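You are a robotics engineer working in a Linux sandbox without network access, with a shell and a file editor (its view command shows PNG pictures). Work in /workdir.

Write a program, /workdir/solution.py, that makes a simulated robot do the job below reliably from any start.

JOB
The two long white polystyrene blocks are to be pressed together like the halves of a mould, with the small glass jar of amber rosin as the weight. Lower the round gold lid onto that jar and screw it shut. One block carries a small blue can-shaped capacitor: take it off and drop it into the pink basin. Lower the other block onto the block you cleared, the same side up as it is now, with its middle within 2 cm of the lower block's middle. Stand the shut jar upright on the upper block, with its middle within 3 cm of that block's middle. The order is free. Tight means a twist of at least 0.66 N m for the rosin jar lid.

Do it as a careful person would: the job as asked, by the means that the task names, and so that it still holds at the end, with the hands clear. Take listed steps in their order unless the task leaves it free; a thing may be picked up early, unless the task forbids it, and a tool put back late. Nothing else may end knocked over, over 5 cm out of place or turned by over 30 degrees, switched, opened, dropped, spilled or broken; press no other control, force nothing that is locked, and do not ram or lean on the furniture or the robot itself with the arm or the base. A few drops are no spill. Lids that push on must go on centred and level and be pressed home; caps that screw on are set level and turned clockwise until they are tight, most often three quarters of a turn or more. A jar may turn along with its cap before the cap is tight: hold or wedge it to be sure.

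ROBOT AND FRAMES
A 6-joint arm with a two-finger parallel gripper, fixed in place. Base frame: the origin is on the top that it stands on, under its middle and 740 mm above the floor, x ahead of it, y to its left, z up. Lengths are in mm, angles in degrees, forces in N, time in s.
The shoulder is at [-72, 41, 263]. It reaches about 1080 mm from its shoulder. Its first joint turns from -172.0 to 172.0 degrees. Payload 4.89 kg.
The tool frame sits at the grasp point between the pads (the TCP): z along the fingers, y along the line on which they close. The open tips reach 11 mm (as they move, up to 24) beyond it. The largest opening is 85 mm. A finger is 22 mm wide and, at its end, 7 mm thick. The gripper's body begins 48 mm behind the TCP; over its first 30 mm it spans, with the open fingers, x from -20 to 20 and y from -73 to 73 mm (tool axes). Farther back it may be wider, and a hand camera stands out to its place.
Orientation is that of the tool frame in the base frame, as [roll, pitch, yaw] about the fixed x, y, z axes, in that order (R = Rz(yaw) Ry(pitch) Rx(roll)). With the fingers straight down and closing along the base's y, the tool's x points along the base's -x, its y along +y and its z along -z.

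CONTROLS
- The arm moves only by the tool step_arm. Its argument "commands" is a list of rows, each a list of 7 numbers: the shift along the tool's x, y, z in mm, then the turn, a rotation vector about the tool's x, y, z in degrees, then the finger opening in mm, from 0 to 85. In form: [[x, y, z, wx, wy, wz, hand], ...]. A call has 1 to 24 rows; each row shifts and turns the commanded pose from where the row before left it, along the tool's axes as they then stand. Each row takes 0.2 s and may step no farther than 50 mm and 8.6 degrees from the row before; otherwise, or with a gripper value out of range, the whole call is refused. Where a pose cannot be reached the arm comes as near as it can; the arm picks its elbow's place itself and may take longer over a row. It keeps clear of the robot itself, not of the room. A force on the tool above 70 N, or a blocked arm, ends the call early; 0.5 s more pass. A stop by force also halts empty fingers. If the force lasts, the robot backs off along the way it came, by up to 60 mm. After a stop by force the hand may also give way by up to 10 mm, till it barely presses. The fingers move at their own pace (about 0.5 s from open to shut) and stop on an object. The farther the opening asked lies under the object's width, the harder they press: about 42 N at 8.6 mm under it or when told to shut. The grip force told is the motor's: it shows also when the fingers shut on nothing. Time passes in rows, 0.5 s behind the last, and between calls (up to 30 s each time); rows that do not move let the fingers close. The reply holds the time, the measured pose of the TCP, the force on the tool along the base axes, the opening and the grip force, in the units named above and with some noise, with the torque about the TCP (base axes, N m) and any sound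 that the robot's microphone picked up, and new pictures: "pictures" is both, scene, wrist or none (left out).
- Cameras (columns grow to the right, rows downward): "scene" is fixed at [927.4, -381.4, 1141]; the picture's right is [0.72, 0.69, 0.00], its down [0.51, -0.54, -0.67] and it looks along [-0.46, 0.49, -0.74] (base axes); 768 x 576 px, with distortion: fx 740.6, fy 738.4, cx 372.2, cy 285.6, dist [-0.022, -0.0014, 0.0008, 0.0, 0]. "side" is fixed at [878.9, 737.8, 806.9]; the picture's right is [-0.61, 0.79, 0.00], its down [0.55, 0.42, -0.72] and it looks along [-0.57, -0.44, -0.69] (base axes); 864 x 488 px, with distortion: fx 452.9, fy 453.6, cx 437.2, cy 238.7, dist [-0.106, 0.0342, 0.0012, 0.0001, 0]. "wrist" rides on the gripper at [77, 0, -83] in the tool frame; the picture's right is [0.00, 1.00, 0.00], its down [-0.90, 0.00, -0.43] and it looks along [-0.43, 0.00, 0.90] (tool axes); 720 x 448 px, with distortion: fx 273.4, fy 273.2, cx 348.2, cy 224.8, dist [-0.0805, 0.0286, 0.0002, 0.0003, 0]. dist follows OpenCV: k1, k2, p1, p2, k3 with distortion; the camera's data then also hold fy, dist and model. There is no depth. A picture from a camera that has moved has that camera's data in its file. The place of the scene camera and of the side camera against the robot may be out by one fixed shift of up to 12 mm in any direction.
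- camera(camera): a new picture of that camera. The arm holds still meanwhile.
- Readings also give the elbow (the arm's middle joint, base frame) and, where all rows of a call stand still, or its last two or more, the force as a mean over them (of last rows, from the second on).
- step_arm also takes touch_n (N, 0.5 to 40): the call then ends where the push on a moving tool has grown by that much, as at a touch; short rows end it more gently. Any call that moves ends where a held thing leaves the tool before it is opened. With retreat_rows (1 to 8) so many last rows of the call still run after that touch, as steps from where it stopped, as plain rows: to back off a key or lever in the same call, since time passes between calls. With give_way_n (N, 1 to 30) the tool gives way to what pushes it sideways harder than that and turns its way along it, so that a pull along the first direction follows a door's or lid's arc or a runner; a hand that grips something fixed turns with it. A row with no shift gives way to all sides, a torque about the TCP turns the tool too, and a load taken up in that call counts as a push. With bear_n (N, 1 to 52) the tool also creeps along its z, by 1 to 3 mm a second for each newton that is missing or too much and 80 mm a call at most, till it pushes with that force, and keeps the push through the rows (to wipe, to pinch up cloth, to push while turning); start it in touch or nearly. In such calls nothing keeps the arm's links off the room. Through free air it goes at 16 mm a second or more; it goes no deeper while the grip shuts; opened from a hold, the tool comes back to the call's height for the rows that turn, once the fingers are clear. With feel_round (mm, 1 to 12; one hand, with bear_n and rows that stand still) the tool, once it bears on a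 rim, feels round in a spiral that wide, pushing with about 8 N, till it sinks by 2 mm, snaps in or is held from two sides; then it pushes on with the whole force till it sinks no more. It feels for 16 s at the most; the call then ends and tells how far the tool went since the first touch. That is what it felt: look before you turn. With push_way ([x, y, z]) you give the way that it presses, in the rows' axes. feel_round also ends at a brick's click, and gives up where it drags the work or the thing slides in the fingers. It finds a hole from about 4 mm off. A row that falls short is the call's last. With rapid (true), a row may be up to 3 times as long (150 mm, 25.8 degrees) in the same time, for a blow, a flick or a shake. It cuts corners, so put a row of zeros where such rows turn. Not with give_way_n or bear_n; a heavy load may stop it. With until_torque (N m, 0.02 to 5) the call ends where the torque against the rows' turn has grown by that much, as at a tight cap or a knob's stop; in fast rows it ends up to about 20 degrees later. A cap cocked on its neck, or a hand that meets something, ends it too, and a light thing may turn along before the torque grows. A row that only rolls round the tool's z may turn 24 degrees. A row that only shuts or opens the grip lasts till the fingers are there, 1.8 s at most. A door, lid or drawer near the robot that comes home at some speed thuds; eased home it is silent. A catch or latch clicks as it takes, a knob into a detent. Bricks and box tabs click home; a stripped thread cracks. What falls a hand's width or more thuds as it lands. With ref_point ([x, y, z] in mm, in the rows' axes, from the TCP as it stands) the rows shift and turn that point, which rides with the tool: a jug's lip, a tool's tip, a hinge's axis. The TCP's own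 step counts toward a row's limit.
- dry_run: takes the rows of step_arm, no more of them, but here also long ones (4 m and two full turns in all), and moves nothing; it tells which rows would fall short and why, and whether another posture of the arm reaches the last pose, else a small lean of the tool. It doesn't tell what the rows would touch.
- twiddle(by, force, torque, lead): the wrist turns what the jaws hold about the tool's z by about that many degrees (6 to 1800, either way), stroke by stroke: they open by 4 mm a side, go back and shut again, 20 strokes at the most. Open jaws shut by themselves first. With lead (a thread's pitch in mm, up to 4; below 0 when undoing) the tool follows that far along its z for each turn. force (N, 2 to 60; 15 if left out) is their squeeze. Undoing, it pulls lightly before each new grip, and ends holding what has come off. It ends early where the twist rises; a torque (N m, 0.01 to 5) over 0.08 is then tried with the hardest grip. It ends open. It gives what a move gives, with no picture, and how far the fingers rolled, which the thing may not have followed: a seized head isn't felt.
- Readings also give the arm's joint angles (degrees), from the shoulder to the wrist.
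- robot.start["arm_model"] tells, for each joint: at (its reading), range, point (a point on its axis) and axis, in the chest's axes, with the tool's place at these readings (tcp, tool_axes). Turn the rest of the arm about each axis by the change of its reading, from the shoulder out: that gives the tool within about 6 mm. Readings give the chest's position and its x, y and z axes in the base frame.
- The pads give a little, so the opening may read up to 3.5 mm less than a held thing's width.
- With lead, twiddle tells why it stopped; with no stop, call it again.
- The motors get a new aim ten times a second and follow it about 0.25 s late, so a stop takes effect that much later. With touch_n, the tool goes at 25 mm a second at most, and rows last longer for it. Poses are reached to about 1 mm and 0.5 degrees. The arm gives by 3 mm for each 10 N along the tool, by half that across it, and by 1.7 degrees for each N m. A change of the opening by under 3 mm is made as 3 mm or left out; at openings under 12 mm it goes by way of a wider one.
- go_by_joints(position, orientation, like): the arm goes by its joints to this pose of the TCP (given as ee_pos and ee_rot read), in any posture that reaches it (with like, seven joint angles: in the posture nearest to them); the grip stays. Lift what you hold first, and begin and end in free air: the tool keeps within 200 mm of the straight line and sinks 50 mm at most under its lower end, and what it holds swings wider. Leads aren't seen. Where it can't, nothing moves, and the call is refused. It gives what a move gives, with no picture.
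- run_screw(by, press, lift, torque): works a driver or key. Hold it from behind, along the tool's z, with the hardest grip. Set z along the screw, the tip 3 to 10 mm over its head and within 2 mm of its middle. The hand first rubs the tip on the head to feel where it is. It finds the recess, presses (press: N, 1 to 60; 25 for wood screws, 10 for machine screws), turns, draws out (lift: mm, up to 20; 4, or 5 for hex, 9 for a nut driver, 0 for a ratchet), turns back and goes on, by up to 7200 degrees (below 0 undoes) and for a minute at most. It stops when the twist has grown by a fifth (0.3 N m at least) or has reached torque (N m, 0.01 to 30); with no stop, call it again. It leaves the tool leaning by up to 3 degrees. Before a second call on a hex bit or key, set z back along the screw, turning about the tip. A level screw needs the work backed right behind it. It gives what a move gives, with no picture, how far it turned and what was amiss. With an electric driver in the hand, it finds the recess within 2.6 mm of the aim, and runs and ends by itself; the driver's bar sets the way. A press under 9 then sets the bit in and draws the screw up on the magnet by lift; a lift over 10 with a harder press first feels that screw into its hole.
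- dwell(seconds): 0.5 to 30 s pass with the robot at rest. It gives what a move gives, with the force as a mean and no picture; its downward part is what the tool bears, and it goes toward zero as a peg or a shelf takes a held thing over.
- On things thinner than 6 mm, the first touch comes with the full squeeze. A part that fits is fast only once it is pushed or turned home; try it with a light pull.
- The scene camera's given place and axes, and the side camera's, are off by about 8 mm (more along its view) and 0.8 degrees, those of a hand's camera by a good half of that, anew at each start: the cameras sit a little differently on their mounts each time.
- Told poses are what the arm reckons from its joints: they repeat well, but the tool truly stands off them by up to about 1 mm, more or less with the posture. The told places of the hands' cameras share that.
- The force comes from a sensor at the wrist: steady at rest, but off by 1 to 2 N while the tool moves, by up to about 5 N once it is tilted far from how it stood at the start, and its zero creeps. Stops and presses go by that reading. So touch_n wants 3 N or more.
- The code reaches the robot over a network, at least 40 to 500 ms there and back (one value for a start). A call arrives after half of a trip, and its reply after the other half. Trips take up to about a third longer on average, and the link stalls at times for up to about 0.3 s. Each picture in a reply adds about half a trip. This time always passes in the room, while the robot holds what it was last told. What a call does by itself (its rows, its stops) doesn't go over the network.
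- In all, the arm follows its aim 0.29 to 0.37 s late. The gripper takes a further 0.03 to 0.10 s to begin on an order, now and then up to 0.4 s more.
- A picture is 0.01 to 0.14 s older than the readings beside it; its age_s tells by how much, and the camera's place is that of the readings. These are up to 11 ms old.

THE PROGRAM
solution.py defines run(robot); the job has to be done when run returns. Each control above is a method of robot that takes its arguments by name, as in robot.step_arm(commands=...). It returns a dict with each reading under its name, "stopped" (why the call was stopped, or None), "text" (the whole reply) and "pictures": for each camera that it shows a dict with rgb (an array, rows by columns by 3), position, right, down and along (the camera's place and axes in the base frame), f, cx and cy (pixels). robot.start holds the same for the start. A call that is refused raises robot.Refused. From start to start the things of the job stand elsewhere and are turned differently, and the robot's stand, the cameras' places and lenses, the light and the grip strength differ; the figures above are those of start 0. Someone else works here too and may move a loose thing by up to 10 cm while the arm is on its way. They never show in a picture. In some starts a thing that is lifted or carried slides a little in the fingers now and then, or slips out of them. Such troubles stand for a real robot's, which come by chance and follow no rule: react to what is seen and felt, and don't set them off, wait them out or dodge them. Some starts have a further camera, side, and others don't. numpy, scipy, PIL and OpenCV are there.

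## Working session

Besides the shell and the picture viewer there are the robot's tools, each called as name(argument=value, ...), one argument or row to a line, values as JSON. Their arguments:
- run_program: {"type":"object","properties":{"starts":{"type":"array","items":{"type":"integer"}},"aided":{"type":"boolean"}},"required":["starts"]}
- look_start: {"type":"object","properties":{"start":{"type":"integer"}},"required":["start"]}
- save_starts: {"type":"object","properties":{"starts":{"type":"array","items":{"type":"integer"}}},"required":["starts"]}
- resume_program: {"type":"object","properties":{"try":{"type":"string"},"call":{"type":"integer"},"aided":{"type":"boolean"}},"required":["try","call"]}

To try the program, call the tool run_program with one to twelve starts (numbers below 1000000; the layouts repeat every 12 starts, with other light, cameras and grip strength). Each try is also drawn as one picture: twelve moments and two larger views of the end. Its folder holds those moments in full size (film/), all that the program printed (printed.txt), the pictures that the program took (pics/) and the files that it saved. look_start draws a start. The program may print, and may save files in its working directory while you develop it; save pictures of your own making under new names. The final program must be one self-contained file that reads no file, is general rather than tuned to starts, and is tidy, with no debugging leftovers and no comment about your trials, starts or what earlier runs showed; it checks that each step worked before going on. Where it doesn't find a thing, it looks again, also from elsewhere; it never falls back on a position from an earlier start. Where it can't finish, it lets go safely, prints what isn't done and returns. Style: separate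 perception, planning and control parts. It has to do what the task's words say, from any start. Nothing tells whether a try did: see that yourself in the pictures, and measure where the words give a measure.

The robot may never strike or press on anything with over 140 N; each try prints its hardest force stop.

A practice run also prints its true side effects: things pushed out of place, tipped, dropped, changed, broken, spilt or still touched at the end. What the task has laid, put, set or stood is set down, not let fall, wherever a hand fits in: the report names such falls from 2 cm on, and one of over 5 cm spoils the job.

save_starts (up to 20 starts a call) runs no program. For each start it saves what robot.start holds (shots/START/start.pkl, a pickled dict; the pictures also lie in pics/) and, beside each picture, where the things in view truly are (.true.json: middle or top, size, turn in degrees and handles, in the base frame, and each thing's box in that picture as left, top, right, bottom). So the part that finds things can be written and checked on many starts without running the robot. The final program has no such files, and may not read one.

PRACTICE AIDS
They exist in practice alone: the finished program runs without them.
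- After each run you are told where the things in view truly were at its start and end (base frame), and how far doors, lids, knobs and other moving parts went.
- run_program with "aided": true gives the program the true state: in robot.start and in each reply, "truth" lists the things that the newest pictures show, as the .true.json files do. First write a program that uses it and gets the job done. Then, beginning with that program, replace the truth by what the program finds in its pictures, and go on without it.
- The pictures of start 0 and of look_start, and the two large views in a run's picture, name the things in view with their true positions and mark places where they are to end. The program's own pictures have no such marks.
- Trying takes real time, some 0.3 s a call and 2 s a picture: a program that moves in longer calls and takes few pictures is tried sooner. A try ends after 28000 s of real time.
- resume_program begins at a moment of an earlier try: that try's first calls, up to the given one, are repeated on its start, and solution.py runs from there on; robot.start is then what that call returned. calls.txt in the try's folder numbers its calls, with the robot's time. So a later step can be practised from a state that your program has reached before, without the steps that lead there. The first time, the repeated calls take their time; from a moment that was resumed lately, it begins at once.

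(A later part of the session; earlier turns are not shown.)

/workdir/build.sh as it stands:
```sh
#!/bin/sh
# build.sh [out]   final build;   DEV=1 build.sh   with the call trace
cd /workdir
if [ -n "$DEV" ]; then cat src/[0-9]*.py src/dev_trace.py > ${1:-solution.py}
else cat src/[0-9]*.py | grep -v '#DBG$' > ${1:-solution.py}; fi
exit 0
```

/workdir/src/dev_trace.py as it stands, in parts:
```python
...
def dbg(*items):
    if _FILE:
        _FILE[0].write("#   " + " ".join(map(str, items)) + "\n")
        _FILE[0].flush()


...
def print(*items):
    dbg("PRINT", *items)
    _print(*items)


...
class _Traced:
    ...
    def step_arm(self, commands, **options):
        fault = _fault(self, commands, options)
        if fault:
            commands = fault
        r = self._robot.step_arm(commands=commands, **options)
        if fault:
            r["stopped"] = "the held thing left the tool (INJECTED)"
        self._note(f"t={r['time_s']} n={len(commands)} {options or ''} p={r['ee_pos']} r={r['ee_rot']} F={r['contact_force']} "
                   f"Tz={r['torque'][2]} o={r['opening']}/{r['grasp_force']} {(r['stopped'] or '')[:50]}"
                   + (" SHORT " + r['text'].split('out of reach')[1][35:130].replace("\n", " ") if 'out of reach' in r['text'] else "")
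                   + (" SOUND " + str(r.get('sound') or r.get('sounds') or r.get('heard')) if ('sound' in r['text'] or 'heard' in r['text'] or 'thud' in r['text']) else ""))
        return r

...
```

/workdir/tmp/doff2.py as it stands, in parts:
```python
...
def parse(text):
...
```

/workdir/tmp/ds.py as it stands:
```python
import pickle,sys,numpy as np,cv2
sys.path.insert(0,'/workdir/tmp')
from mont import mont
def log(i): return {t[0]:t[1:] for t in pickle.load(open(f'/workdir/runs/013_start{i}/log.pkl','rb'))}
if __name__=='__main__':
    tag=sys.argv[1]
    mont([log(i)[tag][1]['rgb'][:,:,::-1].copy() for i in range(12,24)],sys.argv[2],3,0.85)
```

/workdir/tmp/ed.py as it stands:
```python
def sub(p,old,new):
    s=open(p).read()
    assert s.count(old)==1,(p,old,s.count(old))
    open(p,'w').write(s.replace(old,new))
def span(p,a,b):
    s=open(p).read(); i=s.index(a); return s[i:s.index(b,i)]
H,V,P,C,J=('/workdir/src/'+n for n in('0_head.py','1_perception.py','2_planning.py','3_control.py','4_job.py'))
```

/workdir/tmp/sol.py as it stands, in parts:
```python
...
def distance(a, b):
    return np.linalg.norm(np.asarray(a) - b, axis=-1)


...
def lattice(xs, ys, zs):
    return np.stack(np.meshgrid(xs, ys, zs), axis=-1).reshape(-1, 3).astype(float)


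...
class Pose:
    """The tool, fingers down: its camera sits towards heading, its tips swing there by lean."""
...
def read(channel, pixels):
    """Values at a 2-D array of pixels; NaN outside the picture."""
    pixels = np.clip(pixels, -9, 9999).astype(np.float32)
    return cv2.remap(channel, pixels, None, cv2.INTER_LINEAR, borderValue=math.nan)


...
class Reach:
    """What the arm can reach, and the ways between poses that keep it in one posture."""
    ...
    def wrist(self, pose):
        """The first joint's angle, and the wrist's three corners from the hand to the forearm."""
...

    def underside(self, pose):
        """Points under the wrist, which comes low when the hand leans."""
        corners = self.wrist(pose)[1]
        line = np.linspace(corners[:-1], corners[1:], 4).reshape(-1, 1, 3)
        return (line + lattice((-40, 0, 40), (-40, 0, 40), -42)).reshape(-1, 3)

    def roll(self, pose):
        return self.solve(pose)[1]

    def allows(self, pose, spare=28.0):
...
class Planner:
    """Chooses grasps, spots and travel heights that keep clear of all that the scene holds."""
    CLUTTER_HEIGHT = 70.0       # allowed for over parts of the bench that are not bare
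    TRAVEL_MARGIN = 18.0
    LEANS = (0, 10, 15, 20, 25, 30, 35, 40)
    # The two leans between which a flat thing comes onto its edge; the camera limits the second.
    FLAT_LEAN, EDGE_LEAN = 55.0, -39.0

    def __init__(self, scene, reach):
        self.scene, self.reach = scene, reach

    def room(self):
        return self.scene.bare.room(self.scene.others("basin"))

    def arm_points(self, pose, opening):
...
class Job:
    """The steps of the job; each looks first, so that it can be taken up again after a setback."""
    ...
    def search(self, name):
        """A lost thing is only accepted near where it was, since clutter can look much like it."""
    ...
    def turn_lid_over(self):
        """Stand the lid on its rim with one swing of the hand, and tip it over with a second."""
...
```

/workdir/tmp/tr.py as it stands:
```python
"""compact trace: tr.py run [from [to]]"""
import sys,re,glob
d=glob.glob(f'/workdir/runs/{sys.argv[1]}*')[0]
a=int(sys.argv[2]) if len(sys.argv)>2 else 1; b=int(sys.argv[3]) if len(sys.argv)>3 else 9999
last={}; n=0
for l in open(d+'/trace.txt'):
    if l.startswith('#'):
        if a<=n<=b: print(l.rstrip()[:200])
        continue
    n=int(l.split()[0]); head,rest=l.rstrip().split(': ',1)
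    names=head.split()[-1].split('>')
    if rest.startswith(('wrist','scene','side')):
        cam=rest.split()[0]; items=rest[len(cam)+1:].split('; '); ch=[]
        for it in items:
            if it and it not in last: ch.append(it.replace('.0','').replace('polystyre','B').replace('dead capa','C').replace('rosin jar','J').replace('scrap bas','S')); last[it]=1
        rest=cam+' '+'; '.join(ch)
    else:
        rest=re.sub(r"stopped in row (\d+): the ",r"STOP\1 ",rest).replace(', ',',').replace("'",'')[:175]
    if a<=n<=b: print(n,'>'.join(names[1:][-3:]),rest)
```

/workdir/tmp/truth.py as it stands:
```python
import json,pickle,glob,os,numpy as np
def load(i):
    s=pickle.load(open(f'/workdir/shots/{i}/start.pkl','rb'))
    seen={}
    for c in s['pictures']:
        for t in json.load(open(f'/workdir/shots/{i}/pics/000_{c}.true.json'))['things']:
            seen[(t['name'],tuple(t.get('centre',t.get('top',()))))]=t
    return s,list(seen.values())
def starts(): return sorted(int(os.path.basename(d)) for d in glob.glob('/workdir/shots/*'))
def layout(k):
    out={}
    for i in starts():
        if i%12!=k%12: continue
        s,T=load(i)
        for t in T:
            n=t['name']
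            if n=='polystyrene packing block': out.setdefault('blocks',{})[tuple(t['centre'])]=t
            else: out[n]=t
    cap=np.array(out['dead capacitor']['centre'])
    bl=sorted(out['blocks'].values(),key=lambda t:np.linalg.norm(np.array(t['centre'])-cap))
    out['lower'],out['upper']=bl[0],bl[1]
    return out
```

```bash
cd /workdir && grep -h "blocked" runs/*/trace.txt | cut -c1-60,150-330 | head; python tmp/tr.py 056_start220 100 122 | cut -c1-215; python tmp/tr.py 056_start220 143 152 | cut -c1-215; grep -h "turn_lid_over>" runs/056_start220/trace.txt | sed -n 1,14p | cut -d: -f2- | cut -c1-190 | tail -8
```

```text
 85 cpu 0.0 shut_jar>screw_lid_on>_flip_first>turn_lid_over>[-2.9, 1.4, 0.3] Tz=0.23 o=56.8/24.2 stopped in row 8: the arm was blocked (forearm on 
100 let_go>set_opening>rest t=175.5 n=3  p=[522.8,433.5,19.9] r=[179.6,0.2,180.0] F=[-0.1,-0.1,0.4] Tz=0.03 o=68.0/0.0
101 let_go>rise>move t=176.7 n=2  p=[522.5,433.3,58.3] r=[-179.9,0.0,180.0] F=[0.1,-0.1,-0.9] Tz=0.01 o=68.0/0.1
102 take>set_opening>rest t=178.3 n=3  p=[522.6,433.3,58.4] r=[-179.9,0.0,180.0] F=[-0.1,-0.2,-0.9] Tz=0.0 o=84.8/0.1
103 examine>travel>move t=179.7 n=2  p=[523.2,433.6,114.4] r=[-180.0,0.2,-180.0] F=[-0.4,-0.1,-0.3] Tz=0.0 o=84.8/0.1
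104 take>examine>view wrist J [522, 433, 5] y15 t180
105 take>travel>move t=182.9 n=10  p=[529.5,437.8,54.5] r=[179.8,-55.1,-149.9] F=[3.2,-0.3,-1.6] Tz=-0.18 o=68.0/0.1
106 take>reach_round_lid>feel_down t=186.5 n=13 {touch_n: 4.0} p=[530.2,438.2,17.5] r=[179.8,-55.1,-149.9] F=[3.0,-0.9,-0.3] Tz=-0.24 o=68.0/0.1 STOP13 force on the tool changed b
107 reach_round_lid>rise>move t=187.5 n=1  p=[530.2,437.9,19.5] r=[179.8,-55.0,-149.9] F=[3.0,-0.3,-1.6] Tz=-0.17 o=68.0/0.0
108 grip>set_opening>rest t=189.1 n=3  p=[530.2,437.9,19.6] r=[-179.6,-55.0,-150.4] F=[2.9,0.1,-1.2] Tz=-0.14 o=56.8/25.2
109 turn_lid_over>rise>move t=190.4 n=2  p=[530.4,438.3,49.1] r=[-179.6,-55.0,-150.4] F=[3.2,-0.4,-1.7] Tz=-0.22 o=56.8/25.3
110 lower_onto>travel>move t=197.0 n=17  p=[536.3,428.7,66.7] r=[179.7,38.9,164.9] F=[0.2,1.0,0.5] Tz=-0.09 o=56.8/25.0
111 lower_onto>settle>move t=198.1 n=1  p=[536.4,428.3,65.9] r=[179.8,38.9,164.9] F=[0.1,0.8,0.9] Tz=-0.07 o=56.8/24.5
112 lower_onto>settle>move t=199.1 n=1  p=[536.8,430.1,65.0] r=[179.8,38.9,164.9] F=[-0.1,0.1,0.2] Tz=-0.01 o=56.8/24.7
113 lower_onto>settle>move t=200.1 n=1  p=[536.5,428.8,66.3] r=[-179.8,39.2,165.2] F=[-0.2,0.6,0.0] Tz=-0.05 o=56.8/25.0
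114 turn_lid_over>lower_onto>feel_down t=203.3 n=12 {touch_n: 5.0} p=[536.1,429.6,35.9] r=[-179.8,39.3,165.2] F=[0.4,0.5,1.6] Tz=-0.03 o=56.8/24.8 STOP12 force on the tool changed b
115 turn_lid_over>set_opening>rest t=204.9 n=3  p=[536.1,429.6,35.8] r=[-179.8,39.3,165.2] F=[0.0,0.5,0.5] Tz=-0.04 o=68.0/0.0
116 take_lid>turn_lid_over>move t=206.7 n=5  p=[551.5,425.2,38.4] r=[180.0,-0.1,165.0] F=[-0.5,-0.2,-0.3] Tz=0.0 o=68.0/0.1
117 grip>set_opening>rest t=208.3 n=3  p=[551.5,425.3,38.3] r=[180.0,-0.1,165.0] F=[-0.4,-0.2,-0.5] Tz=0.01 o=48.0/0.0
118 turn_lid_over>set_opening>rest t=209.9 n=3  p=[551.5,425.3,38.3] r=[180.0,-0.1,165.0] F=[-0.5,-0.2,-0.5] Tz=0.0 o=68.0/0.2
119 turn_lid_over>rise>move t=211.1 n=2  p=[551.9,425.6,77.9] r=[180.0,-0.1,165.0] F=[-0.3,0.0,-0.7] Tz=0.0 o=68.0/0.0
120 search>travel>move t=213.4 n=7  p=[552.3,425.3,280.6] r=[179.9,-0.3,-151.1] F=[-0.1,0.3,-0.6] Tz=0.0 o=68.0/0.1
121 take_lid>search>view wrist J [585, 419, 5] y-27 t180
122 lid_is_upside_down>set_opening>rest t=215.8 n=3  p=[552.1,425.2,280.8] r=[179.9,-0.2,-151.1] F=[-0.2,-0.1,-0.6] Tz=0.0 o=85.2/0.0
143 take>reach_round_lid>feel_down t=255.2 n=13 {touch_n: 4.0} p=[564.6,448.9,17.1] r=[179.8,-55.4,-165.2] F=[2.5,-0.6,0.1] Tz=-0.09 o=68.5/0.0 STOP13 force on the tool changed b
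144 reach_round_lid>rise>move t=256.2 n=1  p=[564.4,448.7,18.9] r=[179.8,-55.3,-165.2] F=[2.6,-1.0,-0.8] Tz=-0.16 o=68.5/0.2
145 grip>set_opening>rest t=258.5 n=3  p=[564.5,448.7,19.0] r=[179.9,-55.3,-165.2] F=[2.5,-0.1,-0.7] Tz=-0.08 o=56.8/30.2
146 turn_lid_over>rise>move t=259.7 n=2  p=[564.5,448.7,48.7] r=[179.9,-55.3,-165.2] F=[2.2,-0.9,-1.6] Tz=-0.15 o=56.8/30.4
147 lower_onto>travel>move t=266.3 n=17  p=[576.3,484.1,64.7] r=[-179.9,39.0,-120.2] F=[-1.8,0.9,-0.1] Tz=-0.19 o=56.8/30.4
148 lower_onto>settle>move t=267.3 n=1  p=[576.5,484.3,64.3] r=[180.0,39.0,-119.8] F=[-1.5,0.5,-0.2] Tz=-0.15 o=56.8/30.3
149 turn_lid_over>lower_onto>feel_down t=270.4 n=12 {touch_n: 5.0} p=[575.8,484.2,34.8] r=[-180.0,39.0,-120.3] F=[-1.4,0.6,1.5] Tz=-0.16 o=56.8/30.9 STOP12 force on the tool changed b
150 turn_lid_over>set_opening>rest t=272.0 n=3  p=[575.8,484.2,34.8] r=[-179.9,39.0,-120.3] F=[-1.9,0.4,0.4] Tz=-0.17 o=67.5/0.0
151 take_lid>turn_lid_over>move t=273.8 n=5  p=[583.4,497.7,38.6] r=[179.9,0.3,-120.3] F=[0.2,-0.3,-0.4] Tz=0.0 o=67.5/0.1
152 grip>set_opening>rest t=276.1 n=3  p=[583.4,497.7,38.5] r=[179.9,0.3,-120.3] F=[0.0,-0.1,-0.5] Tz=0.0 o=56.5/30.6
 t=103.6 n=8  p=[547.2, 440.8, 48.7] r=[-179.7, 0.2, -164.9] F=[-0.4, -0.3, 0.0] Tz=0.01 o=56.8/25.2 
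 t=104.6 n=1  p=[548.4, 441.4, 47.9] r=[179.8, 0.1, -164.9] F=[-0.4, -0.1, -0.1] Tz=0.01 o=56.8/24.7 
 t=105.6 n=1  p=[548.4, 441.6, 48.7] r=[-179.8, 0.2, -165.3] F=[-0.5, -0.4, -0.2] Tz=0.01 o=56.8/25.0 
 t=106.6 n=1  p=[546.9, 441.8, 48.6] r=[-179.9, 0.2, -164.7] F=[-0.1, -0.1, -0.1] Tz=0.01 o=56.8/24.9 
 t=109.7 n=12 {'touch_n': 5.0} p=[547.6, 441.0, 18.7] r=[180.0, 0.6, -165.2] F=[-0.5, 0.2, 0.7] Tz=0.0 o=56.8/24.4 stopped in row 12: the force on the tool changed b
 t=111.3 n=3  p=[547.6, 441.0, 18.7] r=[180.0, 0.6, -165.2] F=[-0.4, -0.2, 0.1] Tz=0.0 o=68.0/0.0 
 t=112.5 n=2  p=[547.7, 441.0, 57.2] r=[179.9, 0.7, -165.2] F=[-0.1, -0.2, -0.9] Tz=0.0 o=68.0/0.0 
 t=114.1 n=3  p=[547.8, 441.1, 57.3] r=[-179.9, 0.2, -165.2] F=[-0.1, -0.4, -0.7] Tz=0.02 o=84.8/0.0 
```

```bash
cd /workdir && cat > solution.py <<'E'
def run(robot):
    print(robot.start["text"][:900])
E
```

```text
(no output)
```

resume_program(
  try="056_start223",
  call=85,
)

```text
start 223: the program ran to its end; ended at 159 s after 0 calls; force stops 0; side effects: rosin jar/cap is still touched; picture: runs/057_start223/film.png
truly, at the start (base frame, mm): rosin jar middle [590.0, -715.0, 21.0], turned 136.0 degrees; dead capacitor middle [544.0, -544.0, 108.0], turned 135.0 degrees; scrap basin middle [152.0, -569.0, 52.0], turned 135.0 degrees; polystyrene packing block middle [301.0, -234.0, 45.0], turned 135.0 degrees; polystyrene packing block middle [544.0, -544.0, 45.0], turned 135.0 degrees
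truly, at the end (base frame, mm): rosin jar middle [640.0, -639.0, 21.0], turned 135.0 degrees; dead capacitor middle [138.0, -537.0, 22.0], turned 16.0 degrees; scrap basin middle [152.0, -569.0, 52.0], turned 135.0 degrees; polystyrene packing block middle [300.0, -234.0, 45.0], turned 135.0 degrees; polystyrene packing block middle [544.0, -544.0, 45.0], turned 135.0 degrees; rosin jar lid middle [392.0, -522.0, 39.0], turned 109.0 degrees; usb hub middle [407.0, -640.0, 9.0], turned 135.0 degrees; memory stick middle [426.0, -660.0, 35.0], turned 135.0 degrees; old heat sink middle [188.0, -554.0, 13.0], turned 120.0 degrees; hub cable middle [226.0, -674.0, 7.0]; scrap circuit board middle [152.0, -600.0, 9.0], turned 160.0 degrees; black wire offcut middle [165.0, -668.0, 63.0]; screen cable middle [215.0, -727.0, 7.0]; touch screen cable middle [200.0, -736.0, 11.0]; sponge middle [124.0, -357.0, 16.0]; touch screen middle [337.0, -819.0, 25.0], turned 131.0 degrees
truly, parts that move: up arrow key slides from 0 (shut) to 1 (open) mm: -0 at the start, -0 to -0 on the way, -0 at the end; slash key slides from 0 (shut) to 1 (open) mm: -0 at the start, -0 to -0 on the way, -0 at the end; close bracket key slides from 0 (shut) to 1 (open) mm: -0 at the start, -0 to -0 on the way, -0 at the end; enter key slides from 0 (shut) to 1 (open) mm: -0 at the start, -0 to -0 on the way, -0 at the end; equals key slides from 0 (shut) to 1 (open) mm: -0 at the start, -0 to -0 on the way, -0 at the end; lamp switch slides from 0 (shut) to 12 (open) mm: 12 at the start, 12 to 12 on the way, 12 at the end; forward arrow key slides from 0 (shut) to 1 (open) mm: -0 at the start, -0 to -0 on the way, -0 at the end; quote key slides from 0 (shut) to 1 (open) mm: -0 at the start,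 -0 to -0 on the way, -0 at the end
time_s: 158.7
ee_pos: [389.3, -512.7, 45.4]
ee_rot: [179.6, 39.6, 104.8]
contact_force: [-2.9, 1.4, 0.3]
torque: [-0.06, -0.33, 0.23]
opening: 56.8
grasp_force: 24.4
joint angles: [-68.4, 46.5, 0.0, 124.8, 210.8, 94.0, 5.2]
elbow: [179.9, -284.0, 556.1]
joints allow a turn about the tool's z of: [170.0, -180.0]
the forearm leant on something, up to 78 N
chest position: [-0.1, -0.1, 262.8]
chest axes: [[1.0, 0.0, 0.0], [0.0, 1.0, 0.0], [0.0, 0.0, 1.0]]
hardest press of base, trunk or arm so far: 77 N
stops so far: 1
stopped in row 8: the arm was blocked (forearm on something outside); the commanded pose is now the measured one
```

```bash
cd /workdir && cp tmp/good_048.py solution.py; ls runs | tail -1; ls runs/$(ls runs | tail -1)/film
```

```text
057_start223
00_0s.png
01_18s.png
02_31s.png
03_49s.png
04_60s.png
05_71s.png
06_83s.png
07_94s.png
08_105s.png
09_126s.png
10_144s.png
11_159s.png
```

```bash
cd /workdir && python - <<'E'
from PIL import Image
im=Image.open('runs/057_start223/film/11_159s.png'); print(im.size)
im.resize((im.width*3//2,im.height*3//2),Image.LANCZOS).save('tmp/m1.png')
import sys; sys.path.insert(0,'tmp')
from common import *
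R=Reach(pickle.load(open('shots/7/start.pkl','rb')))
print(R.wrist(Pose(np.array([389.3,-512.7]),45.4,104.8,-39.6)))
E
```

```text
(640, 400)
(-68.12840422471533, array([[+349.9, -363.6, +231.9],
       [+321.1, -291.8, +168.4],
       [+197.2, -341.6, +168.4]]))
```

View /workdir/tmp/m1.png

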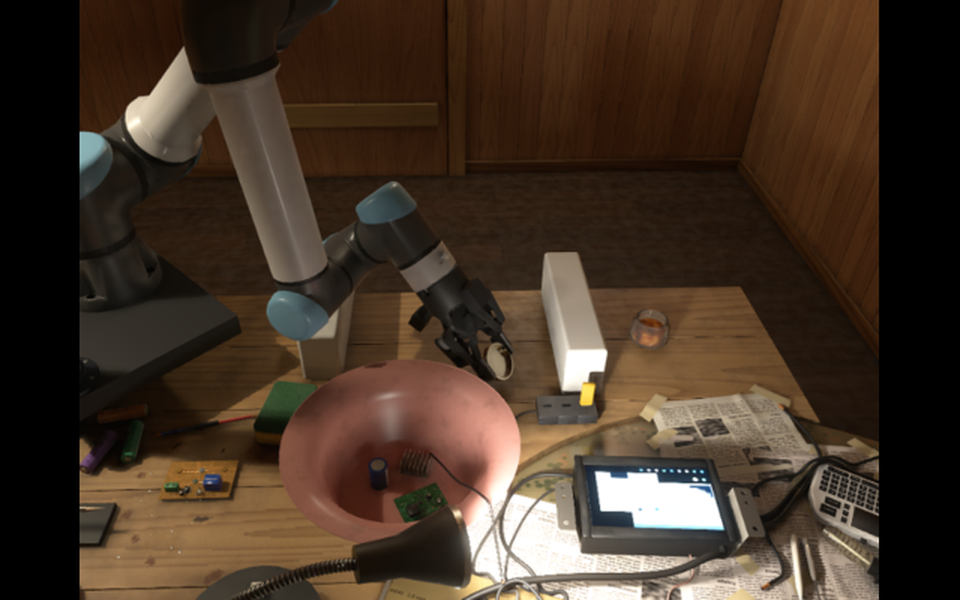

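```bash
cd /workdir && python - <<'E'
import sys; sys.path.insert(0,'tmp')
from ed import *
sub(P,span(P,'    def underside(self, pose):','    def roll(self, pose):'),'''    def underside(self, pose):
        """Points under the wrist, which comes low when the hand leans; the forearm juts past it."""
        corners = self.wrist(pose)[1]
        slope = math.acos(min(1.0, distance(corners[2], self.hub) / self.ARM)) + 0.2
        corners[2, 2] -= 40 * math.sin(slope)
        line = np.linspace(corners[:-1], corners[1:], 4).reshape(-1, 1, 3)
        return (line + lattice((-45, 0, 45), (-45, 0, 45), -45)).reshape(-1, 3)

''')
sub(P,'55.0, -39.0','54.0, -36.0')
sub('/workdir/src/dev_trace.py','''                   + (" SHORT "''','''                   + (" LEANT " + r['text'].split('leant')[1][:40].replace("\\n", " ") if 'leant' in r['text'] else "")
                   + (" SHORT "''')
E
cat > tmp/flip.py <<'E'

_take_lid = Job.take_lid
def _flip_first(self):
    if not hasattr(self, "flipped"):
        self.flipped = True
        dbg("HOOK flip")
        self.turn_lid_over()
        dbg("HOOK done")
    _take_lid(self)
Job.take_lid = _flip_first
E
cat > tmp/fl.py <<'E'
import sys,glob,re
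for d in sorted(glob.glob(f'/workdir/runs/{sys.argv[1]}_*')):
    out=[]
    for l in open(d+'/trace.txt'):
        if l.startswith('#'):
            t=l[1:].strip()
            if t.startswith('probe'): out.append('up' if 'True' in t else 'DOWN')
            elif t.startswith(('HOOK','PRINT','run down')): out.append(t.replace('PRINT ','')[:90])
            elif t.startswith('top') and abs(float(t.split()[1]))>1.8: out.append(t)
        else:
            if re.search('LEANT|SHORT|blocked',l): out.append('!!'+l.split()[0]+' '+l[re.search('LEANT|SHORT|blocked',l).start():].strip()[:90])
            if 'turn_lid_over>grip' in l: out.append('regrip '+re.search(r'o=([\d.]+)',l)[1])
    print(d.split('_')[-1],' | '.join(out))
E
DEV=1 ./build.sh && cat tmp/flip.py >> solution.py && python -c "import ast;ast.parse(open('solution.py').read())"
```

```text
(no output)
```

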